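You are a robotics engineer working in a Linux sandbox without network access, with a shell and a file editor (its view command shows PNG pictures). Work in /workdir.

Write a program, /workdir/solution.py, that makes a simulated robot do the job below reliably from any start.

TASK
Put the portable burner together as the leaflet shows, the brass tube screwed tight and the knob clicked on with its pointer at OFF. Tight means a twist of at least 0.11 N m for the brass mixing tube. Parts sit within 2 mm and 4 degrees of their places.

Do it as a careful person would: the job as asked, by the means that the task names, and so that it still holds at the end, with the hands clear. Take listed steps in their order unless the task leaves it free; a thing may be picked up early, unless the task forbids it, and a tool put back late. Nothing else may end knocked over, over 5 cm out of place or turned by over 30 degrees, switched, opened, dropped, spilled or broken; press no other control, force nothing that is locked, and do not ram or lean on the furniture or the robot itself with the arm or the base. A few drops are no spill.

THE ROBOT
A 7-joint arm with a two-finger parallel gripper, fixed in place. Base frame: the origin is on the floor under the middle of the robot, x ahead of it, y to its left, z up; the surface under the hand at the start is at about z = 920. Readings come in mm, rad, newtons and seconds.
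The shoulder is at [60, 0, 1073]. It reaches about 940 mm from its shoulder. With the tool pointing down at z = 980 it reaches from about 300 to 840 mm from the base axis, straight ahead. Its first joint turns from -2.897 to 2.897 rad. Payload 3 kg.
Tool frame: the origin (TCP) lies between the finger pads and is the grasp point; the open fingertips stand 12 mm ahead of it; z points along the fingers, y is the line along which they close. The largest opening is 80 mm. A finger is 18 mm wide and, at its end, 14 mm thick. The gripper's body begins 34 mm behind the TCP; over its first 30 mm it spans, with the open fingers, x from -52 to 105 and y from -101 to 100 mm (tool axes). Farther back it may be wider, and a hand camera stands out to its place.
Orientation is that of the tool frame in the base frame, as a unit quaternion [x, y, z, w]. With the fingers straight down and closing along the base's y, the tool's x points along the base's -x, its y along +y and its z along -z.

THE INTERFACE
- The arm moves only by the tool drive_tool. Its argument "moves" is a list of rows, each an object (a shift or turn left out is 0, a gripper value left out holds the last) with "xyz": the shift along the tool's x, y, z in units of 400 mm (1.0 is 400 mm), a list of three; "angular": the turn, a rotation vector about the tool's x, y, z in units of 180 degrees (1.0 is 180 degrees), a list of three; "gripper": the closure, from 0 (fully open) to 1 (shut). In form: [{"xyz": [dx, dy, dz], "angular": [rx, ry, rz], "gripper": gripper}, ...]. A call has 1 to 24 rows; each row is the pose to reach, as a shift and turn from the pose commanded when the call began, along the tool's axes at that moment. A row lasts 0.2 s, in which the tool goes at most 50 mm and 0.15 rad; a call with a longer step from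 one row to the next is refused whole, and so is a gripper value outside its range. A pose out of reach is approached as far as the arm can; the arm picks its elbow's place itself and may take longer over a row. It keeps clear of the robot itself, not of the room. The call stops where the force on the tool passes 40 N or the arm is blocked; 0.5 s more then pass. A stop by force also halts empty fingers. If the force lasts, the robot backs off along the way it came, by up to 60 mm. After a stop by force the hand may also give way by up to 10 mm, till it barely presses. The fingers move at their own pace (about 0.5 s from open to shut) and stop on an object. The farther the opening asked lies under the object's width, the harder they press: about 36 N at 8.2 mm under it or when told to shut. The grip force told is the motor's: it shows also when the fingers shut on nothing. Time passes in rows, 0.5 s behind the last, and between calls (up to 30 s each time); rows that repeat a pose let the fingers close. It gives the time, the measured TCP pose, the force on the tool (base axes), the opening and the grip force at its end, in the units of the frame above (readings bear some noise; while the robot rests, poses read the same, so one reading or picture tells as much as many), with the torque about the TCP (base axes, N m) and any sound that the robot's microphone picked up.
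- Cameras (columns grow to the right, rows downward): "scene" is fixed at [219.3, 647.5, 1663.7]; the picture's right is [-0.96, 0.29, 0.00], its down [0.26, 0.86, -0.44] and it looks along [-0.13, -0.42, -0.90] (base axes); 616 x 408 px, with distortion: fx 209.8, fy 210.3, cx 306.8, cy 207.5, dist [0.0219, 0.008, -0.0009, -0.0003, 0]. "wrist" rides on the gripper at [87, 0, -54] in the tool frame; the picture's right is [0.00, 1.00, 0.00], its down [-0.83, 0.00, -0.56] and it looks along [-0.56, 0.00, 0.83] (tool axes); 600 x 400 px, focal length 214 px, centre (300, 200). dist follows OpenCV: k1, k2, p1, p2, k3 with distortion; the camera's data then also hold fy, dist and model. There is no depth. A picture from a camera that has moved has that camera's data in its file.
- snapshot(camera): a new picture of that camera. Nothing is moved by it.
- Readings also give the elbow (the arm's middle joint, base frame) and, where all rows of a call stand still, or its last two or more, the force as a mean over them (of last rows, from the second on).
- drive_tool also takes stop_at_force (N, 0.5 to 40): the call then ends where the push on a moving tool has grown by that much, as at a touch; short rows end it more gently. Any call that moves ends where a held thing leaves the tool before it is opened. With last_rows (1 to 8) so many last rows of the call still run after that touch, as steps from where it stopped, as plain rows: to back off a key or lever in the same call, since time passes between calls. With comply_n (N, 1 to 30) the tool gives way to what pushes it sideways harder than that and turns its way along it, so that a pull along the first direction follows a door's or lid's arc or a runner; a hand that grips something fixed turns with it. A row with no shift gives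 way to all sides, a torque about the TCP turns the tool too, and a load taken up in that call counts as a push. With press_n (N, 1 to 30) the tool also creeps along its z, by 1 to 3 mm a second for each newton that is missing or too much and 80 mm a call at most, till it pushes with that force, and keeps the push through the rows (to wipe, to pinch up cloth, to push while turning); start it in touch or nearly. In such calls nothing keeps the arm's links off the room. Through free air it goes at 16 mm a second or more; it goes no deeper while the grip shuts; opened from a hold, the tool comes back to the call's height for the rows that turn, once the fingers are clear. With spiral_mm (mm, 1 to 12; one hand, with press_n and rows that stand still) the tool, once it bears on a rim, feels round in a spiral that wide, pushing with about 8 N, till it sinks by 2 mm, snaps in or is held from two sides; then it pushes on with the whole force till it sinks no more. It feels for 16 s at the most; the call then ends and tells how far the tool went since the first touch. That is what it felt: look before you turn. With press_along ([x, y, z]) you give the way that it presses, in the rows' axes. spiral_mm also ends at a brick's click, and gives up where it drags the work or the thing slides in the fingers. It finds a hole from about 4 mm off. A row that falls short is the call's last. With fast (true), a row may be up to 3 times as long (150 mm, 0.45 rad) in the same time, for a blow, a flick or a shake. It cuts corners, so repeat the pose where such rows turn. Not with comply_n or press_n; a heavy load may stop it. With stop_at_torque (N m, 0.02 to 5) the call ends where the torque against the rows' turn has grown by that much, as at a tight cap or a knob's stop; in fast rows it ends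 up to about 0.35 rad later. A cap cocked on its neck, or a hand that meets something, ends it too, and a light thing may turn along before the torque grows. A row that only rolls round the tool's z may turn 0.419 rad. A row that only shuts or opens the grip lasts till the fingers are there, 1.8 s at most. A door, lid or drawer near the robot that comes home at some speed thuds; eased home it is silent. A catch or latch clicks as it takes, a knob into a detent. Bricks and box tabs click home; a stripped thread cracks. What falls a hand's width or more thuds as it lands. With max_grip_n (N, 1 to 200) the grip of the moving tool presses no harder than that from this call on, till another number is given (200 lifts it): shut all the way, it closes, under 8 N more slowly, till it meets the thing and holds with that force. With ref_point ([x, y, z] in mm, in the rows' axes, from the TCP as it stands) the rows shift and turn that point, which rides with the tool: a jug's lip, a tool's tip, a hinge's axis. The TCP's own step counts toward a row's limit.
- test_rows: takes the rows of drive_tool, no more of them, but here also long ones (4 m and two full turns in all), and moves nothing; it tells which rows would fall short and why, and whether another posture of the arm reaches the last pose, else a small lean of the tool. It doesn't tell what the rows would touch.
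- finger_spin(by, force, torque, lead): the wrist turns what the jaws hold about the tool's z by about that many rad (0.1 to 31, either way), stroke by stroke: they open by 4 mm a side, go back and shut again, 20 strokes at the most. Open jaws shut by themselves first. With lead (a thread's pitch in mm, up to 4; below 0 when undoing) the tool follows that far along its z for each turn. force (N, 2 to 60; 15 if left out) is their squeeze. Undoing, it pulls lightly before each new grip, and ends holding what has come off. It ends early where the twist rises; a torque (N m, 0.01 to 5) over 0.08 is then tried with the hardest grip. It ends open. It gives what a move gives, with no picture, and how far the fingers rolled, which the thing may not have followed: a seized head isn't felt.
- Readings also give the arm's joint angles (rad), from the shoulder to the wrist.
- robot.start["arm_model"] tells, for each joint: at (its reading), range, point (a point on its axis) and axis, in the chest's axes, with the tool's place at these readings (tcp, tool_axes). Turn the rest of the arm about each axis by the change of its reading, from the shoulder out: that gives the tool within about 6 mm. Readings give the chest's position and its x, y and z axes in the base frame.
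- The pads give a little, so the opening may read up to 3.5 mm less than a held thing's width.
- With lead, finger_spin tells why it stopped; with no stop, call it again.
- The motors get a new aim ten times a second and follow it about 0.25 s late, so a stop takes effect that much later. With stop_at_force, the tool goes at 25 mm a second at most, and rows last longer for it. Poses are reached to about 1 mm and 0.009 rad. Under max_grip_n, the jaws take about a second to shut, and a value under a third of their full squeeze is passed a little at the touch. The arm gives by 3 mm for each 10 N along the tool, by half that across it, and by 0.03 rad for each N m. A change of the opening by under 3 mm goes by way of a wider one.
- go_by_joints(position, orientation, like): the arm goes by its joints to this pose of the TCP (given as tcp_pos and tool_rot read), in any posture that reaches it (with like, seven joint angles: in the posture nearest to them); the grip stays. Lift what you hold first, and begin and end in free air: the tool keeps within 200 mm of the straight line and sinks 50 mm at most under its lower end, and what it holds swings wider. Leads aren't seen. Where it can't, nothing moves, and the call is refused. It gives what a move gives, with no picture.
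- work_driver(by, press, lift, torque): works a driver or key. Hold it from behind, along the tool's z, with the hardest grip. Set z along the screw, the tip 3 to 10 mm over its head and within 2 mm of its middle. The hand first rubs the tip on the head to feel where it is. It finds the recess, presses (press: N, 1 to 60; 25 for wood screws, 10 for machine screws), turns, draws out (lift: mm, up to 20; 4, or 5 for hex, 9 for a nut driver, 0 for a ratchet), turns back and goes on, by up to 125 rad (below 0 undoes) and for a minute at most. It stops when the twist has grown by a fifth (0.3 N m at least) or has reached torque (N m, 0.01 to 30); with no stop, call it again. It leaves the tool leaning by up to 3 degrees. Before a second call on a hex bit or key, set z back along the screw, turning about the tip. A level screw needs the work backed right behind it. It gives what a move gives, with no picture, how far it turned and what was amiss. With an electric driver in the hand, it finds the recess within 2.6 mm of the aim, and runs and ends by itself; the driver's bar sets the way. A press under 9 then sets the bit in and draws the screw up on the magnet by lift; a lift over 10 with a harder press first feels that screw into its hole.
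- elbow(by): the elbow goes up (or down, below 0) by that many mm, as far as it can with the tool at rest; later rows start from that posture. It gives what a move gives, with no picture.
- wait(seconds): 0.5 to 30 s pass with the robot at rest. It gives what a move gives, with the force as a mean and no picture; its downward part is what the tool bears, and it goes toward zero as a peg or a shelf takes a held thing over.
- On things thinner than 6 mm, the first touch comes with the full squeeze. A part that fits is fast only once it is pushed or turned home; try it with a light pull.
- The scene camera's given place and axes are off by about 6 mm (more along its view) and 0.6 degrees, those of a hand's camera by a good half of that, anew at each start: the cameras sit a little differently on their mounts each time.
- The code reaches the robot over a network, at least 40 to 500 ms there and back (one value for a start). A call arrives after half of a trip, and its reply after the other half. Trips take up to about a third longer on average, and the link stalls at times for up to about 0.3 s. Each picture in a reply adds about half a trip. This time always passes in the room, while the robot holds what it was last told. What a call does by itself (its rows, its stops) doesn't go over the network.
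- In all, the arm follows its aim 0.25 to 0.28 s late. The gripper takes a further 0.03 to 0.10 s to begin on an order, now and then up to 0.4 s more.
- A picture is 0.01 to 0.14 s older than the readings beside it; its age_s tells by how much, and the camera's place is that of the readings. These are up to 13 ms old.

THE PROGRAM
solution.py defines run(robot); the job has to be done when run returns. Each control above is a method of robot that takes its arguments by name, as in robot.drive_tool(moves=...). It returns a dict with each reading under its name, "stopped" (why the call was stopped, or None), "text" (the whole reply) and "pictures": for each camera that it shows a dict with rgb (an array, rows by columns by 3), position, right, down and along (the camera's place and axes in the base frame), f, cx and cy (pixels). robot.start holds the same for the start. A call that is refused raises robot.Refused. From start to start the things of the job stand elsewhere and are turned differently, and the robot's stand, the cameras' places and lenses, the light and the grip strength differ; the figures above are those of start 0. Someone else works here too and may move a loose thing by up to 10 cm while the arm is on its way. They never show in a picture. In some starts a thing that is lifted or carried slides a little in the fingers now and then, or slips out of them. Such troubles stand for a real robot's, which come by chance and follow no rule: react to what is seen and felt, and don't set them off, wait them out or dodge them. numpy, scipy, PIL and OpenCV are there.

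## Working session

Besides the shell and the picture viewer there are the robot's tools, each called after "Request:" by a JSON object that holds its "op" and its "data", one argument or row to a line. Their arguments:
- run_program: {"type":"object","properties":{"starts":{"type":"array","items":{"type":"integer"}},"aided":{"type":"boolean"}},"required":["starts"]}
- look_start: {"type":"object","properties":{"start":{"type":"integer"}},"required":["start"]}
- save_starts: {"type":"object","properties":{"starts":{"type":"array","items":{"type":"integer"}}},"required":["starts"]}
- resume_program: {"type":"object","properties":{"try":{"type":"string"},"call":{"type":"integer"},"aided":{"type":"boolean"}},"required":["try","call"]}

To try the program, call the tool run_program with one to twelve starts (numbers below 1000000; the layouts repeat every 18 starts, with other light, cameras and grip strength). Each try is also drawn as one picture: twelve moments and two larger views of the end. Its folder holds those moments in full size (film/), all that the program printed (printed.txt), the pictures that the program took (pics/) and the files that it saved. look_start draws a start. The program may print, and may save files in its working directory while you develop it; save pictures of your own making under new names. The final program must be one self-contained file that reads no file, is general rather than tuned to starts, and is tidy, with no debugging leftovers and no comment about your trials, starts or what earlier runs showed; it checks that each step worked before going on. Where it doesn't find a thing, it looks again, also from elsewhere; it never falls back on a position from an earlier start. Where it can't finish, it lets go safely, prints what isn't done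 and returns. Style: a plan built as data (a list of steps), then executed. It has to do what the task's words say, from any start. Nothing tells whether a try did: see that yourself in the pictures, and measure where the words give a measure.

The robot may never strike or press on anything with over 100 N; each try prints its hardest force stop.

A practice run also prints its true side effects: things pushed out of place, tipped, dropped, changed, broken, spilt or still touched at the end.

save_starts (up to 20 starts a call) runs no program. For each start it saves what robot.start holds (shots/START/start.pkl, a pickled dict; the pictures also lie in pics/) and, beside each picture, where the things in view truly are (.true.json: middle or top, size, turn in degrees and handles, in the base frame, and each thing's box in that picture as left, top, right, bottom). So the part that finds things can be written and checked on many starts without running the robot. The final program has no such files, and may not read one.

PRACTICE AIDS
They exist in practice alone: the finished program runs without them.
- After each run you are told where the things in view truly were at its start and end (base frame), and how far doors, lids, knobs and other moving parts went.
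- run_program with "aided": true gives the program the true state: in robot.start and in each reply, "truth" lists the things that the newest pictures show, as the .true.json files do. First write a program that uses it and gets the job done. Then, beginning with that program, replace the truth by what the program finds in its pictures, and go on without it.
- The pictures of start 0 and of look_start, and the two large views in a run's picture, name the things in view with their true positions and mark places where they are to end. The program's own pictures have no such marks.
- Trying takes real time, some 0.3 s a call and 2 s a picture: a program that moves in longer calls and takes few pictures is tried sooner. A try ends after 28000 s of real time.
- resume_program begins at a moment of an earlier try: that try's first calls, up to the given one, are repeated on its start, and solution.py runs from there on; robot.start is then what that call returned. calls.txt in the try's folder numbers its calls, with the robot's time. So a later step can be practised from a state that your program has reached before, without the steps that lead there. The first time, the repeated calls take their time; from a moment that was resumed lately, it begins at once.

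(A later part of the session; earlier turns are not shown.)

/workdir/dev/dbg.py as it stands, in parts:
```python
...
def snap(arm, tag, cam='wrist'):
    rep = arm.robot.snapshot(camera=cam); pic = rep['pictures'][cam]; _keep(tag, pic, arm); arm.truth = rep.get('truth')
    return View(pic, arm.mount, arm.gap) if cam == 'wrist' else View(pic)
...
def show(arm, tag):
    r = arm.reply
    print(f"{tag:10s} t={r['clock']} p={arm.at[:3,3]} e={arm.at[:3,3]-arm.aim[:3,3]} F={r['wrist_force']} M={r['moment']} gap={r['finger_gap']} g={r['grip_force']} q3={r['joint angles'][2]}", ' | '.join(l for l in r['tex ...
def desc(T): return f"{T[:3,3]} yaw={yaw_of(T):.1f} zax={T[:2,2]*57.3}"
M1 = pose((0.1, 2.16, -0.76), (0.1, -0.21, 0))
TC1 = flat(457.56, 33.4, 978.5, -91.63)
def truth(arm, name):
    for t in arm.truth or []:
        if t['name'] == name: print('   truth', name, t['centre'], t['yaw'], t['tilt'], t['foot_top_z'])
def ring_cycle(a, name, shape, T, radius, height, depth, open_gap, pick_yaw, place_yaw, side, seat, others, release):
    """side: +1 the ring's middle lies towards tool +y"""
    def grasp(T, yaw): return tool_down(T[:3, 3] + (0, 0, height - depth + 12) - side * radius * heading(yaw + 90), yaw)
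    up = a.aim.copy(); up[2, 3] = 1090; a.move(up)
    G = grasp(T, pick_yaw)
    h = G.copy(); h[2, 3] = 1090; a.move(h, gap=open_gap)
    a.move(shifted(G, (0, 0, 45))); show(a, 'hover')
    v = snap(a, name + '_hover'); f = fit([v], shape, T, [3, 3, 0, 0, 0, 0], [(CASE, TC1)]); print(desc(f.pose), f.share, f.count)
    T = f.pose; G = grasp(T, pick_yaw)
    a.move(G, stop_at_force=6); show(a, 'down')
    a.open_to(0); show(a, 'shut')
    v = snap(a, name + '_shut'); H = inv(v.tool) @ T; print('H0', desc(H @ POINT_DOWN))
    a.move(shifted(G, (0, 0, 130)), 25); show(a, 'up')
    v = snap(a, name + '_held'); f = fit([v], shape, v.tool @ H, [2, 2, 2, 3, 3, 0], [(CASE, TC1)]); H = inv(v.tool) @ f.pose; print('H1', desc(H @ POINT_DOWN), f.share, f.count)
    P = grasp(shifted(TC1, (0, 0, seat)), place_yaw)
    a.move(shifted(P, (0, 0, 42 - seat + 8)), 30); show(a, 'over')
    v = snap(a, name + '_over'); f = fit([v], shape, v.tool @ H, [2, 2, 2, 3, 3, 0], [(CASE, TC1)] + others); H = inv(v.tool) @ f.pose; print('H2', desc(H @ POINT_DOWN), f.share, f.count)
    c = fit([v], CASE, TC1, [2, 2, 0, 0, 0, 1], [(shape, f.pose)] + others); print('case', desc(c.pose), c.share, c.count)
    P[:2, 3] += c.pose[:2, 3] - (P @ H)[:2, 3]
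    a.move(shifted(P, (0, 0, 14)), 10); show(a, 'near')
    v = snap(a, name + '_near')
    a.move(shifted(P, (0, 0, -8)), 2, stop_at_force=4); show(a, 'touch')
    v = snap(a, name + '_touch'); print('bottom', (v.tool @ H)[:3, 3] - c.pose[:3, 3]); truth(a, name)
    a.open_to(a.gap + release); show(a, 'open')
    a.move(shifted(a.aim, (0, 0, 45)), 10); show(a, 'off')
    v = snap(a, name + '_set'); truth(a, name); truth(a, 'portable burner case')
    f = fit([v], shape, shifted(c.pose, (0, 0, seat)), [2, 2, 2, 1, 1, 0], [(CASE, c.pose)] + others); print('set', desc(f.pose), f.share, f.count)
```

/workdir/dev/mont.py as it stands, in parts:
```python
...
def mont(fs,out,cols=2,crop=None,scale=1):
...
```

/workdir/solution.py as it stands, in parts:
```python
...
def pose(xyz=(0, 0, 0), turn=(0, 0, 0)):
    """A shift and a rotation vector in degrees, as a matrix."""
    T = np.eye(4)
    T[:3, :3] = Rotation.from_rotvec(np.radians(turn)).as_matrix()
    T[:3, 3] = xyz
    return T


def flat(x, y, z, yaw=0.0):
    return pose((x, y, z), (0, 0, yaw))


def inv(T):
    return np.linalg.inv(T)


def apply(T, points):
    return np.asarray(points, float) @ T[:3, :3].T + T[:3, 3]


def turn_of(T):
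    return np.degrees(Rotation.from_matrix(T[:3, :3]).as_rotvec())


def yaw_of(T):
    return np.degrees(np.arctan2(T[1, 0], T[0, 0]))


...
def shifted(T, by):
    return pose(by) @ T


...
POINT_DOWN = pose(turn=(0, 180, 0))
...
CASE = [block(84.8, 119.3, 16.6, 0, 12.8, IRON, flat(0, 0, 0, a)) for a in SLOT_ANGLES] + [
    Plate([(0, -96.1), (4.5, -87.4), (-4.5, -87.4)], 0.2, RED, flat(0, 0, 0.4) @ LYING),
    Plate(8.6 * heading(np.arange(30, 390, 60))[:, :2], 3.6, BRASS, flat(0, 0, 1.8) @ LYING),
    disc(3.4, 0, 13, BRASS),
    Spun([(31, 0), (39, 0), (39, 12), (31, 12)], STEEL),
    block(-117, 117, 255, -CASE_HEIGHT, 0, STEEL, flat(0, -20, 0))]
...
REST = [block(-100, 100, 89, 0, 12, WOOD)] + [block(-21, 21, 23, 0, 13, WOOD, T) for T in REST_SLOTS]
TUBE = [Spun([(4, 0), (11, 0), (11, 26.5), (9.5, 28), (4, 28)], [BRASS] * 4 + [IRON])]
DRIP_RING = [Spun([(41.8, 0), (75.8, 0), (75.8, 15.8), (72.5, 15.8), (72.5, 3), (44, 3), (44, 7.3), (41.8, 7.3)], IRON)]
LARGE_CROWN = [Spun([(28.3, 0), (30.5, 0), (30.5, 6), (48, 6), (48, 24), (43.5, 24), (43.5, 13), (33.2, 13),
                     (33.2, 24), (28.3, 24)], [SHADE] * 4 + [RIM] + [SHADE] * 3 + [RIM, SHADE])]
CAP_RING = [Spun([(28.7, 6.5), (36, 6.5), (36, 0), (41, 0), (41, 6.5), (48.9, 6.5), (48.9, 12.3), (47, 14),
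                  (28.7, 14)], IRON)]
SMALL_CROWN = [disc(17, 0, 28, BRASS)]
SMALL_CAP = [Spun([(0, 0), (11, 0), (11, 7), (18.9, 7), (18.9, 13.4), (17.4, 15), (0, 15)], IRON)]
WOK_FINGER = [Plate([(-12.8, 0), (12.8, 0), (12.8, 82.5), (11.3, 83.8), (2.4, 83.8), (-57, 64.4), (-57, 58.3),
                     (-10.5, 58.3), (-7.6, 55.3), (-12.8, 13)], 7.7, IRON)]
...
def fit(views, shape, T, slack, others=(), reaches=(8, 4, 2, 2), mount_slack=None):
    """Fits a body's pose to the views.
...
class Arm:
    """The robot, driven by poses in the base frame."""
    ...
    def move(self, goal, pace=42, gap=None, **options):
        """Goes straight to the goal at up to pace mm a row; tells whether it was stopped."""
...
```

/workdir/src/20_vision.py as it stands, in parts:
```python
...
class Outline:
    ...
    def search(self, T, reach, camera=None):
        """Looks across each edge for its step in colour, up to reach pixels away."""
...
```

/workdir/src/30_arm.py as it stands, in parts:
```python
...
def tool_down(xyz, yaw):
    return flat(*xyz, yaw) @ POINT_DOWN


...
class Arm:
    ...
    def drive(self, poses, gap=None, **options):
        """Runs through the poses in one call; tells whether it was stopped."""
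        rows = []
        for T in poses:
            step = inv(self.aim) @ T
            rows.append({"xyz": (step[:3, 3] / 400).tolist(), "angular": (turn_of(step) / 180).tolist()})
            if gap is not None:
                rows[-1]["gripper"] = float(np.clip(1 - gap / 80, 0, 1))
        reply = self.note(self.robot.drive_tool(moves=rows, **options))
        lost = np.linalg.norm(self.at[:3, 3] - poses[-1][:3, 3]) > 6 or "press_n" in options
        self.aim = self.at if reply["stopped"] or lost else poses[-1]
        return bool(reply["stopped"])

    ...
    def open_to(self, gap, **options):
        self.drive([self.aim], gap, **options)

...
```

```bash
cd /workdir && cat > dev/e7.py <<'EOF'
def run(robot):
    a = Arm(robot); a.mount = M1
    others = [(TUBE, shifted(TC1, (0, 0, 3.6))), (DRIP_RING, TC1), (LARGE_CROWN, shifted(TC1, (0, 0, 4))), (CAP_RING, shifted(TC1, (0, 0, 22)))]
    ring_cycle(a, 'small burner crown', SMALL_CROWN, flat(446, -144, 920), 0, 28, 8, 46, 0, 0, -1, 14, others, 8)
    z = a.truthz
    others.append((SMALL_CROWN, flat(TC1[0, 3], TC1[1, 3], z[0])))
    ring_cycle(a, 'small burner cap', SMALL_CAP, flat(351, -272, 920), 0, 15, 8, 52, 0, 0, -1, z[1] - 978 - 7, others, 8, 75)
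EOF
python3 - <<'EOF'
s=open('/workdir/dev/dbg.py').read()
s=s.replace("t['tilt'], t['foot_top_z'])","t['tilt'], t['foot_top_z']); a_ = arm; a_.truthz = t['foot_top_z'] if 'case' not in name else getattr(arm, 'truthz', None)")
s=s.replace("seat, others, release):","seat, others, release, over=50):").replace("42 - seat + 8","over - seat")
s=s.replace("a.move(shifted(P, (0, 0, 14)), 10)","a.move(shifted(P, (0, 0, 14 if seat != 14 else 24)), 10)")
open('/workdir/dev/dbg.py','w').write(s)
EOF
cat src/*.py dev/dbg.py dev/e7.py > solution.py; python3 -c "import solution"; tail -3 runs/008_start1/calls.txt
```

```text
67 182.4 s drive_tool
68 184.8 s drive_tool
69 185.0 s snapshot
```

Request:
{"op": "resume_program", "data": {
  "try": "008_start1",
  "call": 54,
  "aided": true
}}

```text
start 1: the program ran to its end; ended at 218 s after 36 calls; force stops 0; side effects: none; picture: runs/009_start1/film.png
truly, at the start (base frame, mm): portable burner case middle [438.0, 34.0, 957.0], turned -92.0 degrees; drip ring middle [419.0, 264.0, 928.0], turned -80.0 degrees; large burner crown middle [428.0, 441.0, 932.0], turned 70.0 degrees; cap ring middle [431.0, 574.0, 927.0], turned 6.0 degrees; small burner crown middle [446.0, -144.0, 934.0], turned 121.0 degrees; small burner cap middle [351.0, -272.0, 927.0], turned -118.0 degrees; wok support finger middle [511.0, -173.0, 974.0], turned 90.0 degrees; wok support finger middle [565.0, -173.0, 974.0], turned 90.0 degrees; wok support finger middle [511.0, -284.0, 974.0], turned -90.0 degrees; wok support finger middle [565.0, -284.0, 974.0], turned -90.0 degrees; brass mixing tube middle [361.0, -135.0, 934.0], turned 93.0 degrees; gas knob middle [451.0, -230.0, 931.0], turned -62.0 degrees; finger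 rest middle [538.0, -229.0, 932.0], turned -90.0 degrees; portable burner leaflet middle [779.0, -136.0, 1053.0], turned -103.0 degrees
truly, at the end (base frame, mm): portable burner case middle [438.0, 34.0, 957.0], turned -92.0 degrees; drip ring middle [458.0, 33.0, 986.0], turned -79.0 degrees; large burner crown middle [457.0, 33.0, 994.0], turned 69.0 degrees; cap ring middle [431.0, 574.0, 927.0], turned 6.0 degrees; small burner crown middle [457.0, 34.0, 1012.0], turned 122.0 degrees; small burner cap middle [458.0, 34.0, 1028.0], turned -118.0 degrees; wok support finger middle [511.0, -173.0, 974.0], turned 90.0 degrees; wok support finger middle [565.0, -173.0, 974.0], turned 90.0 degrees; wok support finger middle [511.0, -284.0, 974.0], turned -90.0 degrees; wok support finger middle [565.0, -284.0, 974.0], turned -90.0 degrees; gas knob middle [451.0, -230.0, 931.0], turned -62.0 degrees; finger rest middle [538.0, -229.0, 932.0], turned -90.0 degrees; portable burner leaflet middle [779.0, -136.0, 1053.0], turned -103.0 degrees
6   34.5 1039. ] e=[-0.2  0.6  0.2] F=[0.0, 0.7, -0.5] M=[-0.02, -0.01, 0.01] gap=41.8 g=0.0 q3=0.173 mean force: [-0.01, -0.14, -0.38]
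off        t=189.5 p=[ 450.7   33.8 1084. ] e=[-0.1 -0.1  0.2] F=[0.3, -0.4, -1.1] M=[0.03, 0.01, 0.0] gap=41.8 g=0.1 q3=0.161 
   truth small burner crown [457.0, 34.0, 1012.0] 122.0 0 [998.0, 1026.0]
   truth portable burner case [438.0, 34.0, 957.0] -92.0 0 [920.0, 994.0]
set [460.07  33.04 994.98] yaw=-91.6 zax=[ 0.08 -0.01] 0.6764705882352942 68
hover      t=196.1 p=[ 350.8 -271.5  983.8] e=[-0.2  0.5 -0.2] F=[0.0, 0.4, -0.6] M=[0.02, 0.02, 0.03] gap=51.7 g=0.2 q3=-0.4 
[ 350.92 -272.23  920.  ] yaw=0.0 zax=[0. 0.] 0.9473684210526315 76
down       t=199.3 p=[ 351.1 -272.1  939. ] e=[0.18 0.13 0.  ] F=[-0.2, -0.3, -0.1] M=[0.01, -0.02, 0.01] gap=51.7 g=0.1 q3=-0.426 
shut       t=200.6 p=[ 351.1 -272.1  939.1] e=[0.18 0.13 0.1 ] F=[-0.4, -0.1, -0.8] M=[-0.01, -0.02, 0.0] gap=36.7 g=33.5 q3=-0.426 mean force: [0.23, 0.12, 0.0]
H0 [-0.1   0.06 19.29] yaw=0.0 zax=[-0.34 -0.  ]
up         t=203.7 p=[ 351.1 -272.2 1069. ] e=[0.18 0.03 0.  ] F=[-0.8, -0.9, -1.0] M=[0.0, -0.04, 0.01] gap=36.7 g=34.3 q3=-0.358 
H1 [ 0.08  0.11 19.18] yaw=0.0 zax=[-0.99  0.19] 0.8717948717948718 39
over       t=207.8 p=[ 457.7   33.7 1072.4] e=[ 0.14  0.3  -0.1 ] F=[-0.5, -0.3, -0.5] M=[-0.02, 0.0, -0.03] gap=36.7 g=34.4 q3=0.133 
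H2 [ 0.32  0.01 18.96] yaw=0.0 zax=[-1.22  0.16] 1.0 26
case [457.33  33.38 978.5 ] yaw=-91.7 zax=[0. 0.] 0.8712871287128713 202
near       t=210.4 p=[ 457.3   33.7 1052.7] e=[-0.35  0.33  0.2 ] F=[-0.3, 0.6, 0.0] M=[0.01, 0.01, 0.01] gap=36.7 g=33.9 q3=0.134 
touch      t=213.6 p=[ 457.7   33.5 1039.5] e=[0. 0. 0.] F=[-0.8, -0.9, -0.6] M=[-0.01, -0.01, 0.01] gap=36.7 g=34.1 q3=0.136 stopped in row 10: the force on the tool changed by as much as was asked; the commanded pose now lies on the row's line, as far along as the tool got
bottom [ 0.4   0.17 41.98]
   truth small burner cap [458.0, 34.0, 1028.0] -118.0 0 [1020.0, 1035.0]
open       t=215.2 p=[ 457.7   33.5 1039.5] e=[0. 0. 0.] F=[-0.9, -0.1, 0.3] M=[0.0, -0.04, -0.01] gap=44.7 g=0.1 q3=0.136 mean force: [0.26, -0.03, 0.21]
off        t=217.5 p=[ 457.7   33.5 1084. ] e=[ 0.   0.  -0.5] F=[0.5, 0.7, -0.2] M=[-0.03, -0.01, -0.03] gap=44.7 g=0.0 q3=0.127 
   truth small burner cap [458.0, 34.0, 1028.0] -118.0 0 [1020.0, 1035.0]
   truth portable burner case [438.0, 34.0, 957.0] -92.0 0 [920.0, 994.0]
set [ 457.94   33.48 1019.81] yaw=-91.7 zax=[0.04 0.01] 1.0 16
```

```bash
cd /workdir; cat runs/009_start1/printed.txt | cut -c1-230; cat > dev/m.sh <<'EOF'
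#!/bin/bash
# m.sh RUN 'regex' cols scale
python3 - "$@" <<'PY'
import sys,glob,re
sys.path.insert(0,'/workdir/dev'); from mont import mont
a=sys.argv[1:]
fs=[f for f in sorted(glob.glob(f'/workdir/runs/{a[0]}*/snap*.pkl')) if re.search(a[1],f)]
mont(fs,'/workdir/v/a.png',int(a[2]) if len(a)>2 else 3,tuple(map(int,a[4].split(','))) if len(a)>4 else None,float(a[3]) if len(a)>3 else 0.8); print(len(fs))
PY
EOF
chmod +x dev/m.sh; dev/m.sh 009 'hover|over|touch|set' 4 0.7
```

```text
hover      t=169.5 p=[ 442.5 -143.2  997.9] e=[-3.5  0.8  0.9] F=[-0.1, 0.4, -0.6] M=[0.01, 0.0, -0.02] gap=46.6 g=0.0 q3=-0.087 
[ 446.86 -143.74  920.  ] yaw=0.0 zax=[0. 0.] 0.3132530120481928 83
down       t=172.8 p=[ 443.5 -142.9  952.8] e=[-3.36  0.84  0.8 ] F=[0.0, 0.0, 0.2] M=[0.02, 0.0, -0.01] gap=46.6 g=0.0 q3=-0.091 
shut       t=174.0 p=[ 443.5 -142.9  953.1] e=[-3.36  0.84  1.1 ] F=[0.7, 0.1, 1.1] M=[0.03, 0.0, -0.03] gap=33.6 g=33.7 q3=-0.093 mean force: [0.09, -0.07, 0.01]
H0 [-3.28 -0.81 32.73] yaw=-0.1 zax=[-0.05 -0.12]
up         t=177.1 p=[ 443.9 -143.4 1082. ] e=[-2.96  0.34  0.  ] F=[-0.2, 0.0, -1.4] M=[0.0, -0.03, 0.04] gap=33.6 g=33.9 q3=-0.084 
H1 [-4.45 -0.34 33.54] yaw=-0.1 zax=[ 0.22 -0.2 ] 0.8148148148148148 54
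over       t=180.1 p=[ 455.1   34.1 1060.8] e=[-2.46  0.7   0.3 ] F=[-0.7, 0.0, -0.8] M=[0.0, 0.01, 0.0] gap=33.6 g=33.7 q3=0.168 
H2 [-4.42 -0.26 33.45] yaw=-0.1 zax=[-0.21 -0.19] 0.7777777777777778 45
case [457.5   33.45 978.5 ] yaw=-91.6 zax=[0. 0.] 0.9035532994923858 197
near       t=182.3 p=[ 450.7   33.5 1048.2] e=[-2.38 -0.21 -0.3 ] F=[-0.7, 0.1, -2.0] M=[0.01, 0.01, -0.03] gap=33.6 g=34.2 q3=0.169 
touch      t=185.2 p=[ 450.8   33.9 1038.8] e=[0. 0. 0.] F=[0.7, 0.0, -1.7] M=[-0.01, 0.04, 0.0] gap=33.6 g=33.6 q3=0.173 stopped in row 9: the force on the tool changed by as much as was asked; the commanded pose now lies on the 
bottom [-1.73  0.1  27.16]
   truth small burner crown [455.0, 34.0, 1020.0] 121.0 6 [1004.0, 1037.0]
open       t=187.1 p=[ 450.6   34.5 1039. ] e=[-0.2  0.6  0.2] F=[0.0, 0.7, -0.5] M=[-0.02, -0.01, 0.01] gap=41.8 g=0.0 q3=0.173 mean force: [-0.01, -0.14, -0.38]
off        t=189.5 p=[ 450.7   33.8 1084. ] e=[-0.1 -0.1  0.2] F=[0.3, -0.4, -1.1] M=[0.03, 0.01, 0.0] gap=41.8 g=0.1 q3=0.161 
   truth small burner crown [457.0, 34.0, 1012.0] 122.0 0 [998.0, 1026.0]
   truth portable burner case [438.0, 34.0, 957.0] -92.0 0 [920.0, 994.0]
set [460.07  33.04 994.98] yaw=-91.6 zax=[ 0.08 -0.01] 0.6764705882352942 68
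hover      t=196.1 p=[ 350.8 -271.5  983.8] e=[-0.2  0.5 -0.2] F=[0.0, 0.4, -0.6] M=[0.02, 0.02, 0.03] gap=51.7 g=0.2 q3=-0.4 
[ 350.92 -272.23  920.  ] yaw=0.0 zax=[0. 0.] 0.9473684210526315 76
down       t=199.3 p=[ 351.1 -272.1  939. ] e=[0.18 0.13 0.  ] F=[-0.2, -0.3, -0.1] M=[0.01, -0.02, 0.01] gap=51.7 g=0.1 q3=-0.426 
shut       t=200.6 p=[ 351.1 -272.1  939.1] e=[0.18 0.13 0.1 ] F=[-0.4, -0.1, -0.8] M=[-0.01, -0.02, 0.0] gap=36.7 g=33.5 q3=-0.426 mean force: [0.23, 0.12, 0.0]
H0 [-0.1   0.06 19.29] yaw=0.0 zax=[-0.34 -0.  ]
up         t=203.7 p=[ 351.1 -272.2 1069. ] e=[0.18 0.03 0.  ] F=[-0.8, -0.9, -1.0] M=[0.0, -0.04, 0.01] gap=36.7 g=34.3 q3=-0.358 
H1 [ 0.08  0.11 19.18] yaw=0.0 zax=[-0.99  0.19] 0.8717948717948718 39
over       t=207.8 p=[ 457.7   33.7 1072.4] e=[ 0.14  0.3  -0.1 ] F=[-0.5, -0.3, -0.5] M=[-0.02, 0.0, -0.03] gap=36.7 g=34.4 q3=0.133 
H2 [ 0.32  0.01 18.96] yaw=0.0 zax=[-1.22  0.16] 1.0 26
case [457.33  33.38 978.5 ] yaw=-91.7 zax=[0. 0.] 0.8712871287128713 202
near       t=210.4 p=[ 457.3   33.7 1052.7] e=[-0.35  0.33  0.2 ] F=[-0.3, 0.6, 0.0] M=[0.01, 0.01, 0.01] gap=36.7 g=33.9 q3=0.134 
touch      t=213.6 p=[ 457.7   33.5 1039.5] e=[0. 0. 0.] F=[-0.8, -0.9, -0.6] M=[-0.01, -0.01, 0.01] gap=36.7 g=34.1 q3=0.136 stopped in row 10: the force on the tool changed by as much as was asked; the commanded pose now lies on
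bottom [ 0.4   0.17 41.98]
   truth small burner cap [458.0, 34.0, 1028.0] -118.0 0 [1020.0, 1035.0]
open       t=215.2 p=[ 457.7   33.5 1039.5] e=[0. 0. 0.] F=[-0.9, -0.1, 0.3] M=[0.0, -0.04, -0.01] gap=44.7 g=0.1 q3=0.136 mean force: [0.26, -0.03, 0.21]
off        t=217.5 p=[ 457.7   33.5 1084. ] e=[ 0.   0.  -0.5] F=[0.5, 0.7, -0.2] M=[-0.03, -0.01, -0.03] gap=44.7 g=0.0 q3=0.127 
   truth small burner cap [458.0, 34.0, 1028.0] -118.0 0 [1020.0, 1035.0]
   truth portable burner case [438.0, 34.0, 957.0] -92.0 0 [920.0, 994.0]
set [ 457.94   33.48 1019.81] yaw=-91.7 zax=[0.04 0.01] 1.0 16
8
```

View /workdir/v/a.png

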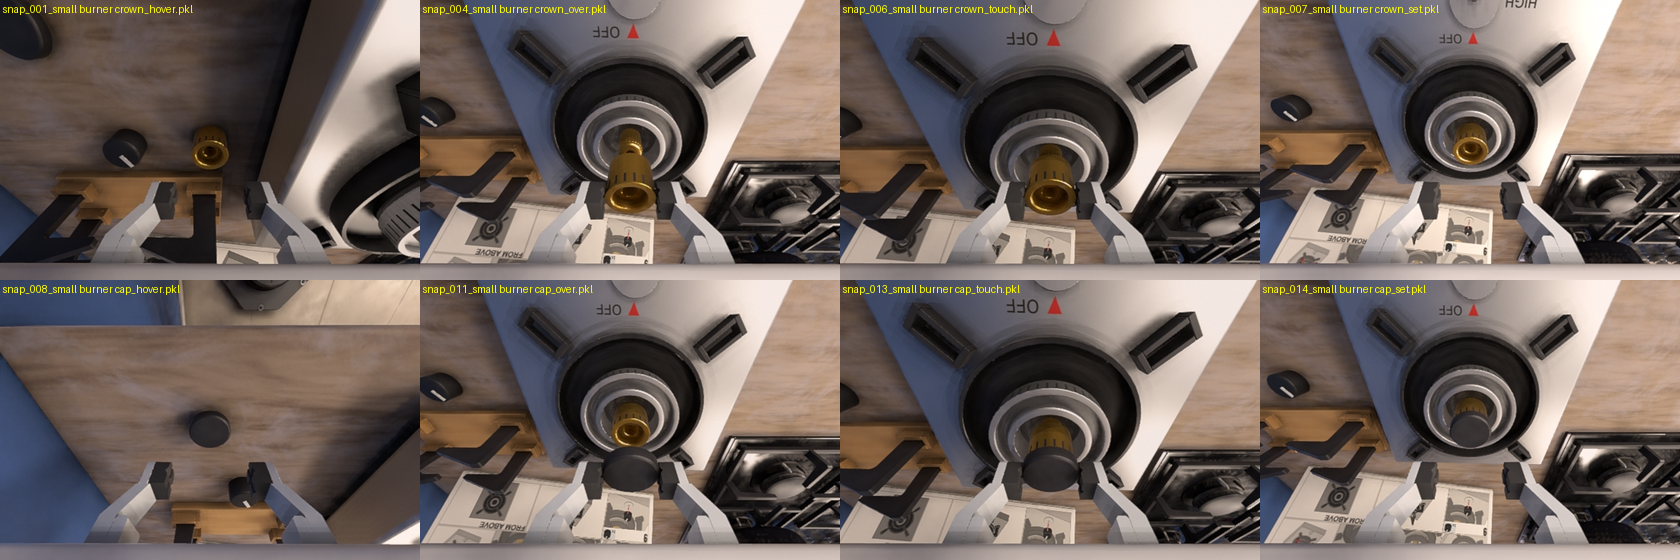

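```bash
cd /workdir && python3 - <<'EOF'
s=open('src/30_arm.py').read()
old=s[s.index("        lost = np.linalg.norm"):s.index("        return bool(reply")]
new='''        off = inv(poses[-1]) @ self.at
        lost = reply["stopped"] or "press_n" in options or np.linalg.norm(off[:3, 3]) > 2.5
        self.aim = self.at if lost else poses[-1] @ pose(0.25 * off[:3, 3], 0.25 * turn_of(off))
'''
s=s.replace(old,new)
open('src/30_arm.py','w').write(s)
EOF
cat >> dev/dbg.py <<'EOF'
def settle(a, goal, tol=0.35, tries=3):
    for k in range(tries):
        e = goal[:3, 3] - a.at[:3, 3]; r = turn_of(goal @ inv(a.at))
        print('   settle', e, r)
        if np.linalg.norm(e[:2]) < tol and np.linalg.norm(r) < 0.35: break
        T = pose(turn=r) @ a.aim; T[:3, 3] = a.aim[:3, 3] + e
        a.drive([T, T])
def truths(arm, name, near):
    c = [t for t in arm.truth or [] if t['name'] == name]
    if c:
        t = min(c, key=lambda t: np.linalg.norm(np.array(t['centre'][:2]) - near[:2, 3])); print('   truth', name, t['centre'], t['yaw'], t['tilt'], t['foot_top_z'])
EOF
cat > dev/e8.py <<'EOF'
def wok(a, T, slot, outer, offset, tag):
    yaw = yaw_of(T) + (180 if outer else 0)
    up = a.aim.copy(); up[2, 3] = 1130; a.move(up)
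    G = tool_down(apply(T, (-2, 0, 70)), yaw)
    a.move(shifted(G, (0, 0, 128)), gap=22)
    side = shifted(G, (0, 0, 45)); side[:3, 3] += (-70, 0, 0)
    a.move(side); v1 = snap(a, tag + '_side')
    a.move(shifted(G, (0, 0, 45))); v2 = snap(a, tag + '_hover')
    rest = [(REST, flat(538, -229, 920, -90))]
    for vs in ([v1], [v2], [v1, v2]):
        f = fit(vs, WOK_FINGER, T, [2, 2, 0.3, 1, 1, 2], rest); print(desc(f.pose), f.share, f.count)
    T = f.pose; G = tool_down(apply(T, (-2, 0, 70)), yaw_of(T) + (180 if outer else 0))
    a.move(G, stop_at_force=6); settle(a, G); show(a, 'down')
    a.open_to(0); show(a, 'shut')
    v = snap(a, tag + '_shut'); H = inv(v.tool) @ T; print('H0', desc(H @ POINT_DOWN))
    a.move(shifted(G, (0, 0, 25)), 8); a.move(shifted(G, (0, 0, 150)), 25); show(a, 'up')
    v = snap(a, tag + '_held'); f = fit([v], WOK_FINGER, v.tool @ H, [1, 1, 0.5, 1, 1, 1]); print('H1', desc(inv(v.tool) @ f.pose @ POINT_DOWN), f.share, f.count)
    S = TC1 @ flat(0, 0, 0, slot) @ pose((102, 0, 0))
    P = S @ inv(H)
    a.move(shifted(P, (0, 0, 100)), 30); a.move(shifted(P, (0, 0, 24)), 20); show(a, 'over')
    v = snap(a, tag + '_over'); f = fit([v], WOK_FINGER, v.tool @ H, [1, 1, 0.5, 1, 1, 1], [(CASE, TC1)]); print('H2', desc(inv(v.tool) @ f.pose @ POINT_DOWN), f.share, f.count)
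    c = fit([v], CASE, TC1, [2, 2, 0, 0, 0, 1], [(WOK_FINGER, f.pose), (DRIP_RING, TC1), (LARGE_CROWN, shifted(TC1, (0, 0, 4)))]); print('case', desc(c.pose), c.share, c.count)
    H[1, 3] = 0
    P = S @ pose(offset) @ inv(H)
    a.move(shifted(P, (0, 0, 17)), 5); settle(a, shifted(P, (0, 0, 17))); show(a, 'near')
    v = snap(a, tag + '_near')
    a.move(shifted(a.aim, (0, 0, -24)), 2, stop_at_force=4); show(a, 'touch')
    v = snap(a, tag + '_touch'); print('foot', desc(inv(S) @ v.tool @ H)); truths(a, 'wok support finger', S)
    if (v.tool @ H)[2, 3] > 984:
        a.drive([a.aim] * 3, press_n=6, spiral_mm=3); show(a, 'spiral')
        v = snap(a, tag + '_spiral'); print('foot', desc(inv(S) @ v.tool @ H)); truths(a, 'wok support finger', S)
    a.open_to(20); show(a, 'open')
    a.move(shifted(a.aim, (0, 0, 45)), 10); show(a, 'off')
    v = snap(a, tag + '_set'); truths(a, 'wok support finger', S); truth(a, 'portable burner case')
    f = fit([v], WOK_FINGER, S, [1, 1, 1, 2, 2, 2], [(CASE, TC1), (DRIP_RING, TC1), (LARGE_CROWN, shifted(TC1, (0, 0, 4)))]); print('set', desc(inv(S) @ f.pose), f.share, f.count)
def run(robot):
    a = Arm(robot); a.mount = M1
    wok(a, flat(511, -151, 932, 90), 315, True, (0, 0, 0), 'A')
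    wok(a, flat(565, -151, 932, 90), 135, False, (0, 0, 0), 'B')
    wok(a, flat(511, -307, 932, -90), 225, True, (1.5, 0, 0), 'C')
    wok(a, flat(565, -307, 932, -90), 45, True, (-1, 1.5, 0), 'D')
EOF
cat src/*.py dev/dbg.py dev/e8.py > solution.py; python3 -c "import solution"; tail -3 runs/009_start1/calls.txt
```

```text
88 215.2 s drive_tool
89 217.5 s drive_tool
90 217.8 s snapshot
```

Request:
{"op": "resume_program", "data": {
  "try": "009_start1",
  "call": 89,
  "aided": true
}}

```text
start 1: the program ran to its end; ended at 397 s after 104 calls; force stops 0; side effects: none; picture: runs/010_start1/film.png
truly, at the start (base frame, mm): portable burner case middle [438.0, 34.0, 957.0], turned -92.0 degrees; drip ring middle [419.0, 264.0, 928.0], turned -80.0 degrees; large burner crown middle [428.0, 441.0, 932.0], turned 70.0 degrees; cap ring middle [431.0, 574.0, 927.0], turned 6.0 degrees; small burner crown middle [446.0, -144.0, 934.0], turned 121.0 degrees; small burner cap middle [351.0, -272.0, 927.0], turned -118.0 degrees; wok support finger middle [511.0, -173.0, 974.0], turned 90.0 degrees; wok support finger middle [565.0, -173.0, 974.0], turned 90.0 degrees; wok support finger middle [511.0, -284.0, 974.0], turned -90.0 degrees; wok support finger middle [565.0, -284.0, 974.0], turned -90.0 degrees; brass mixing tube middle [361.0, -135.0, 934.0], turned 93.0 degrees; gas knob middle [451.0, -230.0, 931.0], turned -62.0 degrees; finger rest middle [538.0, -229.0, 932.0], turned -90.0 degrees; portable burner leaflet middle [779.0, -136.0, 1053.0], turned -103.0 degrees
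truly, at the end (base frame, mm): portable burner case middle [438.0, 34.0, 957.0], turned -92.0 degrees; drip ring middle [458.0, 33.0, 986.0], turned -79.0 degrees; large burner crown middle [457.0, 33.0, 994.0], turned 69.0 degrees; cap ring middle [431.0, 574.0, 927.0], turned 6.0 degrees; small burner crown middle [456.0, 34.0, 1012.0], turned 126.0 degrees; small burner cap middle [455.0, 33.0, 1028.0], turned -119.0 degrees; wok support finger middle [400.0, -21.0, 1020.0], turned -137.0 degrees; wok support finger middle [516.0, 88.0, 1020.0], turned 43.0 degrees; wok support finger middle [403.0, 91.0, 1020.0], turned 133.0 degrees; wok support finger middle [512.0, -24.0, 1020.0], turned -47.0 degrees; gas knob middle [451.0, -230.0, 931.0], turned -62.0 degrees; finger rest middle [538.0, -229.0, 932.0], turned -90.0 degrees; portable burner leaflet middle [779.0, -136.0, 1053.0], turned -103.0 degrees
 -0.51 -0.77] [0.24 0.08 0.21]
down       t=368.8 p=[ 565.8 -305.  1002.2] e=[ 0.06 -0.16  0.11] F=[-0.9, 0.0, -0.3] M=[0.01, -0.01, 0.0] gap=21.8 g=0.0 q3=-0.485 
shut       t=369.9 p=[ 566.  -304.9 1002.4] e=[ 0.19 -0.05  0.23] F=[0.1, -0.8, 0.0] M=[0.0, -0.09, 0.0] gap=7.7 g=34.0 q3=-0.485 mean force: [0.32, 0.56, 0.32]
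H0 [ 1.65  0.19 70.25] yaw=179.9 zax=[ 0.11 -0.31]
up         t=374.9 p=[ 565.1 -305.1 1152.2] e=[-0.36 -0.37  0.05] F=[0.6, 0.1, -1.5] M=[0.03, 0.01, 0.0] gap=7.7 g=33.4 q3=-0.483 
H1 [ 1.31 -0.06 70.29] yaw=179.9 zax=[ 0.38 -0.05] 0.53125 96
over       t=380.7 p=[ 526.6  -39.4 1072.8] e=[-0.28 -0.11  0.04] F=[0.0, 0.1, -2.5] M=[0.02, 0.0, -0.03] gap=7.7 g=33.8 q3=-0.236 
H2 [ 1.51 -0.03 70.18] yaw=-179.8 zax=[ 0.16 -0.11] 0.45454545454545453 66
case [457.11  33.69 978.5 ] yaw=-91.6 zax=[0. 0.] 0.8058823529411765 170
   settle [ 0.25  0.57 -0.25] [-0.22  0.09 -0.04]
   settle [-0.35 -0.33  0.05] [ 0.3  -0.13 -0.04]
   settle [-0.25  0.07 -0.05] [-0.18  0.2  -0.04]
near       t=385.5 p=[ 527.5  -37.7 1065.8] e=[ 0.28 -0.11  0.11] F=[0.3, 0.5, -1.0] M=[0.0, -0.02, 0.0] gap=7.7 g=34.2 q3=-0.234 
touch      t=387.7 p=[ 527.4  -37.4 1061.2] e=[0. 0. 0.] F=[0.0, -0.4, 0.0] M=[-0.04, -0.01, 0.01] gap=7.7 g=33.6 q3=-0.236 stopped in row 5: the force on the tool changed by as much as was asked; the commanded pose now lies on the row's line, as far along as the tool got
foot [-0.6   1.64 12.66] yaw=0.1 zax=[ 0.1  -0.13]
   truth wok support finger [513.0, -23.0, 1033.0] -47.0 0 [991.0, 1075.0]
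spiral     t=392.4 p=[ 526.3  -37.9 1048.5] e=[0. 0. 0.] F=[0.2, -0.5, -1.8] M=[-0.02, -0.01, 0.01] gap=7.7 g=33.8 q3=-0.234 mean force: [-0.58, -0.06, 2.31] | the tool went since the first touch: [-1.1, -0.4, -12.6] | stopped in row 3: it sank and bears again, or is held from two sides; the commanded pose is now the measured one
foot [-0.97  0.02 -0.31] yaw=0.1 zax=[-0.02  0.48]
   truth wok support finger [512.0, -23.0, 1020.0] -47.0 1 [978.0, 1062.0]
open       t=394.0 p=[ 526.3  -37.9 1048.2] e=[ 0.    0.   -0.22] F=[0.6, 0.3, 0.3] M=[0.02, -0.01, 0.01] gap=19.9 g=0.1 q3=-0.234 mean force: [0.28, -0.02, 0.13]
off        t=396.4 p=[ 526.4  -37.8 1093.5] e=[0.08 0.08 0.06] F=[-0.2, 0.0, 0.0] M=[0.0, -0.01, 0.0] gap=19.9 g=0.1 q3=-0.227 
   truth wok support finger [512.0, -24.0, 1020.0] -47.0 0 [978.0, 1062.0]
   truth portable burner case [438.0, 34.0, 957.0] -92.0 0 [920.0, 994.0]
set [-0.    0.01  0.01] yaw=-0.2 zax=[-0.01  0.03] 0.1388888888888889 36
```

```bash
cd /workdir; cat runs/010_start1/printed.txt | cut -c1-330; dev/m.sh 010 'side|hover|near|set' 4 0.7
```

```text
[ 511.22 -151.21  931.95] yaw=90.0 zax=[ 0.24 -0.3 ] 0.9907407407407407 108
[ 511.29 -151.25  931.97] yaw=90.1 zax=[ 0.03 -0.02] 0.9105691056910569 123
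[ 511.2  -151.13  932.06] yaw=90.1 zax=[ 0.12 -0.25] 0.9437229437229437 231
   settle [1.35 0.26 0.65] [ 0.   -0.16 -0.22]
   settle [-0.85 -0.24  0.15] [ 0.   -0.16  0.26]
   settle [-0.05 -0.34 -0.85] [ 0.32  0.32 -0.22]
down       t=232.2 p=[ 511.3 -153.9 1001.8] e=[-0.08 -0.14  0.02] F=[-0.1, -0.7, 0.1] M=[-0.03, 0.01, 0.01] gap=21.5 g=0.1 q3=0.108 
shut       t=233.5 p=[ 511.3 -153.8 1001.7] e=[-0.06 -0.03 -0.06] F=[0.2, 0.2, 1.0] M=[-0.03, 0.0, 0.0] gap=7.9 g=34.5 q3=0.108 mean force: [0.02, -0.07, -0.07]
H0 [ 2.47  0.02 69.53] yaw=179.9 zax=[-0.1  0.1]
up         t=238.4 p=[ 511.8 -153.3 1152.6] e=[0.34 0.1  0.41] F=[-0.2, 0.2, -0.9] M=[0.02, 0.01, -0.01] gap=7.9 g=34.1 q3=0.093 
H1 [ 1.98  0.03 69.51] yaw=-180.0 zax=[-0.11  0.05] 1.0 96
over       t=246.1 p=[ 385.1  -34.7 1071.2] e=[-0.09  0.07 -0.62] F=[0.1, 0.0, -1.5] M=[0.02, 0.02, -0.02] gap=7.9 g=33.5 q3=-0.133 
H2 [ 2.36 -0.25 69.49] yaw=179.8 zax=[0.   0.01] 0.639344262295082 61
case [457.37  33.54 978.5 ] yaw=-91.6 zax=[0. 0.] 1.0 183
   settle [-0.19 -0.09 -0.17] [-0.14  0.01 -0.13]
near       t=248.4 p=[ 385.4  -34.7 1065.2] e=[0.14 0.07 0.13] F=[-0.2, -0.1, -1.5] M=[0.02, -0.02, 0.02] gap=7.9 g=34.3 q3=-0.134 
touch      t=252.0 p=[ 385.8  -34.6 1047.8] e=[0. 0. 0.] F=[-0.4, -0.8, -0.3] M=[-0.01, 0.01, 0.01] gap=7.9 g=33.7 q3=-0.138 stopped in row 12: the force on the tool changed by as much as was asked; the commanded pose now lies on the row's line, as far along as the tool got
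foot [-0.3   0.26 -0.4 ] yaw=0.2 zax=[0.05 0.12]
   truth wok support finger [400.0, -21.0, 1020.0] -137.0 0 [978.0, 1062.0]
open       t=253.8 p=[ 385.8  -34.6 1047.7] e=[ 0.   -0.   -0.07] F=[0.1, 0.0, -0.4] M=[-0.04, -0.03, 0.0] gap=19.9 g=0.1 q3=-0.138 mean force: [-0.07, 0.04, 0.05]
off        t=256.2 p=[ 384.6  -34.5 1093. ] e=[-0.9   0.08  0.17] F=[0.4, -0.7, -0.4] M=[0.01, 0.02, -0.03] gap=19.9 g=0.1 q3=-0.129 
   truth wok support finger [400.0, -21.0, 1020.0] -137.0 0 [978.0, 1062.0]
   truth portable burner case [438.0, 34.0, 957.0] -92.0 0 [920.0, 994.0]
set [-0.01  0.07  0.04] yaw=-0.1 zax=[-0.03  0.38] 0.1388888888888889 36
[ 565.   -151.33  932.06] yaw=90.2 zax=[ 0.23 -0.29] 0.9444444444444444 108
[ 565.15 -151.41  931.98] yaw=90.0 zax=[ 0.04 -0.21] 0.8433734939759037 83
[ 564.81 -151.75  932.16] yaw=90.0 zax=[ 0.3 -0. ] 0.900523560209424 191
   settle [ 0.28  0.55 -0.04] [ 0.08 -0.24  0.2 ]
   settle [-0.12 -0.55 -0.54] [-0.16  0.49 -0.29]
   settle [-0.02 -0.35  0.46] [ 0.08 -0.24  0.2 ]
down       t=270.7 p=[ 565.2 -153.4 1001.7] e=[-0.03  0.34 -0.02] F=[-0.9, -0.7, 0.5] M=[0.04, -0.01, -0.01] gap=22.2 g=0.0 q3=-0.464 
shut       t=271.9 p=[ 565.3 -153.4 1001.7] e=[ 0.05  0.25 -0.02] F=[-0.2, 0.8, 0.9] M=[-0.02, -0.01, -0.03] gap=8.3 g=33.3 q3=-0.464 mean force: [0.1, 0.29, -0.17]
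H0 [-2.06  0.28 69.4 ] yaw=-0.2 zax=[-0.03 -0.05]
up         t=277.0 p=[ 565.  -153.8 1152.5] e=[-0.13 -0.04  0.26] F=[-0.4, 0.6, -1.2] M=[-0.02, 0.04, -0.01] gap=8.3 g=34.1 q3=-0.436 
H1 [-2.24  0.16 69.5 ] yaw=-0.0 zax=[-0.06  0.14] 0.8541666666666666 48
over       t=282.8 p=[ 530.4  101.  1071.9] e=[-0.05 -0.6  -0.  ] F=[0.1, -0.3, -1.2] M=[0.0, -0.02, -0.02] gap=8.3 g=33.4 q3=-0.056 
H2 [-2.16  0.18 69.45] yaw=-0.1 zax=[-0.02  0.13] 0.6829268292682927 41
case [457.3   33.43 978.5 ] yaw=-91.8 zax=[0. 0.] 0.7043478260869566 115
   settle [0.08 0.41 0.31] [-0.08  0.01 -0.01]
   settle [ 0.18  0.21 -0.49] [-0.08  0.01 -0.01]
near       t=286.3 p=[ 530.1  101.8 1065.4] e=[-0.17 -0.39  0.2 ] F=[0.6, -0.6, -2.1] M=[-0.03, -0.02, 0.03] gap=8.3 g=34.0 q3=-0.056 
touch      t=290.0 p=[ 530.1  102.  1047.6] e=[0. 0. 0.] F=[1.0, -0.8, 0.1] M=[-0.03, 0.0, -0.01] gap=8.3 g=33.8 q3=-0.056 stopped in row 12: the force on the tool changed by as much as was asked; the commanded pose now lies on the row's line, as far along as the tool got
foot [-0.53 -0.18 -0.42] yaw=0.1 zax=[-0.02 -0.09]
   truth wok support finger [516.0, 88.0, 1020.0] 43.0 0 [978.0, 1062.0]
open       t=292.0 p=[ 530.1  102.  1047.6] e=[ 0. -0.  0.] F=[0.1, 1.0, 0.3] M=[-0.03, 0.02, -0.03] gap=19.7 g=0.1 q3=-0.056 mean force: [0.03, 0.25, 0.02]
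off        t=294.4 p=[ 530.1  102.5 1092.5] e=[ 0.    0.37 -0.07] F=[0.0, 0.4, 0.9] M=[-0.03, -0.02, 0.02] gap=19.7 g=0.1 q3=-0.052 
   truth wok support finger [516.0, 88.0, 1020.0] 43.0 0 [978.0, 1062.0]
   truth portable burner case [438.0, 34.0, 957.0] -92.0 0 [920.0, 994.0]
set [ 0.43 -0.03  0.26] yaw=0.0 zax=[ 1.75 -0.17] 0.6956521739130435 46
[ 511.64 -306.99  931.99] yaw=-89.7 zax=[0.05 0.26] 0.8598130841121495 107
[ 511.73 -305.96  932.01] yaw=-89.9 zax=[0.19 0.22] 0.8455284552845529 123
[ 511.54 -307.09  931.82] yaw=-89.8 zax=[0.33 0.55] 0.8652173913043478 230
   settle [ 0.33 -0.01 -0.9 ] [ 0.08 -0.08  0.08]
down       t=307.4 p=[ 511.6 -304.4 1002.7] e=[-0.25  0.01  0.68] F=[-0.8, -0.8, -0.3] M=[0.01, 0.0, -0.01] gap=21.8 g=0.1 q3=-0.618 
shut       t=308.6 p=[ 511.5 -304.3 1002.7] e=[-0.26  0.08  0.51] F=[0.5, -0.7, 0.6] M=[0.05, -0.02, 0.01] gap=7.9 g=34.7 q3=-0.618 mean force: [-0.24, 0.22, 0.17]
H0 [ 2.29  0.18 70.78] yaw=-180.0 zax=[0.49 0.16]
up         t=313.7 p=[ 511.5 -304.6 1152.5] e=[-0.32 -0.14  0.53] F=[0.0, -0.2, -1.5] M=[0.01, -0.01, 0.0] gap=7.9 g=34.3 q3=-0.595 
H1 [ 1.47 -0.01 70.61] yaw=180.0 zax=[0.36 0.07] 0.7021276595744681 94
over       t=321.3 p=[ 388.5  106.2 1073.7] e=[-0.14 -0.09  0.3 ] F=[-0.6, 0.3, -1.9] M=[-0.02, -0.04, 0.01] gap=7.9 g=34.4 q3=0.36 
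H2 [ 2.22  0.12 70.73] yaw=-180.0 zax=[0.4  0.16] 0.4067796610169492 59
case [457.54  33.79 978.5 ] yaw=-91.6 zax=[0. 0.] 0.8648648648648649 185
   settle [ 0.09 -0.36 -1.  ] [-0.01 -0.04  0.18]
   settle [-0.01 -0.06  0.5 ] [-0.01 -0.04 -0.33]
near       t=324.8 p=[ 387.8  107.6 1065.8] e=[-0.05  0.24  0.19] F=[0.4, 0.5, -1.9] M=[-0.01, 0.03, -0.01] gap=7.9 g=34.1 q3=0.367 
touch      t=327.2 p=[ 388.   106.8 1060.7] e=[0. 0. 0.] F=[0.5, -0.7, -0.9] M=[0.0, -0.04, 0.01] gap=7.9 g=33.3 q3=0.368 stopped in row 6: the force on the tool changed by as much as was asked; the commanded pose now lies on the row's line, as far along as the tool got
foot [ 0.74  0.12 11.31] yaw=0.3 zax=[-0.02 -0.05]
   truth wok support finger [402.0, 92.0, 1032.0] 134.0 1 [990.0, 1075.0]
spiral     t=346.2 p=[ 389.8  105.3 1048.7] e=[0. 0. 0.] F=[-6.3, 6.3, 2.6] M=[0.23, 0.34, 0.04] gap=7.7 g=34.4 q3=0.358 mean force: [-0.12, -0.18, 3.43] | the tool went since the first touch: [1.8, -1.4, -0.2]
foot [-0.71 -0.64 -0.54] yaw=-0.2 zax=[-1.01  0.61]
   truth wok support finger [403.0, 91.0, 1020.0] 133.0 1 [977.0, 1062.0]
open       t=348.2 p=[ 389.8  105.2 1048.7] e=[ 0.   -0.08  0.  ] F=[-0.8, 0.0, 1.0] M=[-0.01, 0.0, -0.01] gap=19.7 g=0.1 q3=0.358 mean force: [0.25, 0.44, 0.1]
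off        t=350.6 p=[ 391.3  104.4 1091.7] e=[0. 0. 0.] F=[0.7, 0.5, 0.1] M=[-0.03, -0.01, 0.0] gap=19.7 g=0.0 q3=0.333 
   truth wok support finger [403.0, 92.0, 1020.0] 133.0 0 [978.0, 1062.0]
   truth portable burner case [438.0, 34.0, 957.0] -92.0 0 [920.0, 994.0]
set [ 0.02 -0.04 -0.06] yaw=-0.6 zax=[-0.04 -0.4 ] 0.6 35
[ 565.87 -306.43  932.01] yaw=-89.6 zax=[0.06 0.16] 0.8363636363636363 110
[ 565.47 -306.67  932.  ] yaw=-90.0 zax=[0.07 0.18] 0.8292682926829268 123
[ 565.58 -306.68  932.13] yaw=-90.0 zax=[0.   0.06] 0.8205128205128205 234
   settle [0.59 0.39 0.63] [0.24 0.08 0.04]
   settle [-1.11  0.09  0.43] [-0.49 -0.   -0.44]
   settle [ 0.69 -0.51 -0.77] [0.24 0.08 0.21]
down       t=368.8 p=[ 565.8 -305.  1002.2] e=[ 0.06 -0.16  0.11] F=[-0.9, 0.0, -0.3] M=[0.01, -0.01, 0.0] gap=21.8 g=0.0 q3=-0.485 
shut       t=369.9 p=[ 566.  -304.9 1002.4] e=[ 0.19 -0.05  0.23] F=[0.1, -0.8, 0.0] M=[0.0, -0.09, 0.0] gap=7.7 g=34.0 q3=-0.485 mean force: [0.32, 0.56, 0.32]
H0 [ 1.65  0.19 70.25] yaw=179.9 zax=[ 0.11 -0.31]
up         t=374.9 p=[ 565.1 -305.1 1152.2] e=[-0.36 -0.37  0.05] F=[0.6, 0.1, -1.5] M=[0.03, 0.01, 0.0] gap=7.7 g=33.4 q3=-0.483 
H1 [ 1.31 -0.06 70.29] yaw=179.9 zax=[ 0.38 -0.05] 0.53125 96
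over       t=380.7 p=[ 526.6  -39.4 1072.8] e=[-0.28 -0.11  0.04] F=[0.0, 0.1, -2.5] M=[0.02, 0.0, -0.03] gap=7.7 g=33.8 q3=-0.236 
H2 [ 1.51 -0.03 70.18] yaw=-179.8 zax=[ 0.16 -0.11] 0.45454545454545453 66
case [457.11  33.69 978.5 ] yaw=-91.6 zax=[0. 0.] 0.8058823529411765 170
   settle [ 0.25  0.57 -0.25] [-0.22  0.09 -0.04]
   settle [-0.35 -0.33  0.05] [ 0.3  -0.13 -0.04]
   settle [-0.25  0.07 -0.05] [-0.18  0.2  -0.04]
near       t=385.5 p=[ 527.5  -37.7 1065.8] e=[ 0.28 -0.11  0.11] F=[0.3, 0.5, -1.0] M=[0.0, -0.02, 0.0] gap=7.7 g=34.2 q3=-0.234 
touch      t=387.7 p=[ 527.4  -37.4 1061.2] e=[0. 0. 0.] F=[0.0, -0.4, 0.0] M=[-0.04, -0.01, 0.01] gap=7.7 g=33.6 q3=-0.236 stopped in row 5: the force on the tool changed by as much as was asked; the commanded pose now lies on the row's line, as far along as the tool got
foot [-0.6   1.64 12.66] yaw=0.1 zax=[ 0.1  -0.13]
   truth wok support finger [513.0, -23.0, 1033.0] -47.0 0 [991.0, 1075.0]
spiral     t=392.4 p=[ 526.3  -37.9 1048.5] e=[0. 0. 0.] F=[0.2, -0.5, -1.8] M=[-0.02, -0.01, 0.01] gap=7.7 g=33.8 q3=-0.234 mean force: [-0.58, -0.06, 2.31] | the tool went since the first touch: [-1.1, -0.4, -12.6] | stopped in row 3: it sank and bears again, or is held from two sides; the commanded pose is now the measured on
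foot [-0.97  0.02 -0.31] yaw=0.1 zax=[-0.02  0.48]
   truth wok support finger [512.0, -23.0, 1020.0] -47.0 1 [978.0, 1062.0]
open       t=394.0 p=[ 526.3  -37.9 1048.2] e=[ 0.    0.   -0.22] F=[0.6, 0.3, 0.3] M=[0.02, -0.01, 0.01] gap=19.9 g=0.1 q3=-0.234 mean force: [0.28, -0.02, 0.13]
off        t=396.4 p=[ 526.4  -37.8 1093.5] e=[0.08 0.08 0.06] F=[-0.2, 0.0, 0.0] M=[0.0, -0.01, 0.0] gap=19.9 g=0.1 q3=-0.227 
   truth wok support finger [512.0, -24.0, 1020.0] -47.0 0 [978.0, 1062.0]
   truth portable burner case [438.0, 34.0, 957.0] -92.0 0 [920.0, 994.0]
set [-0.    0.01  0.01] yaw=-0.2 zax=[-0.01  0.03] 0.1388888888888889 36
16
```

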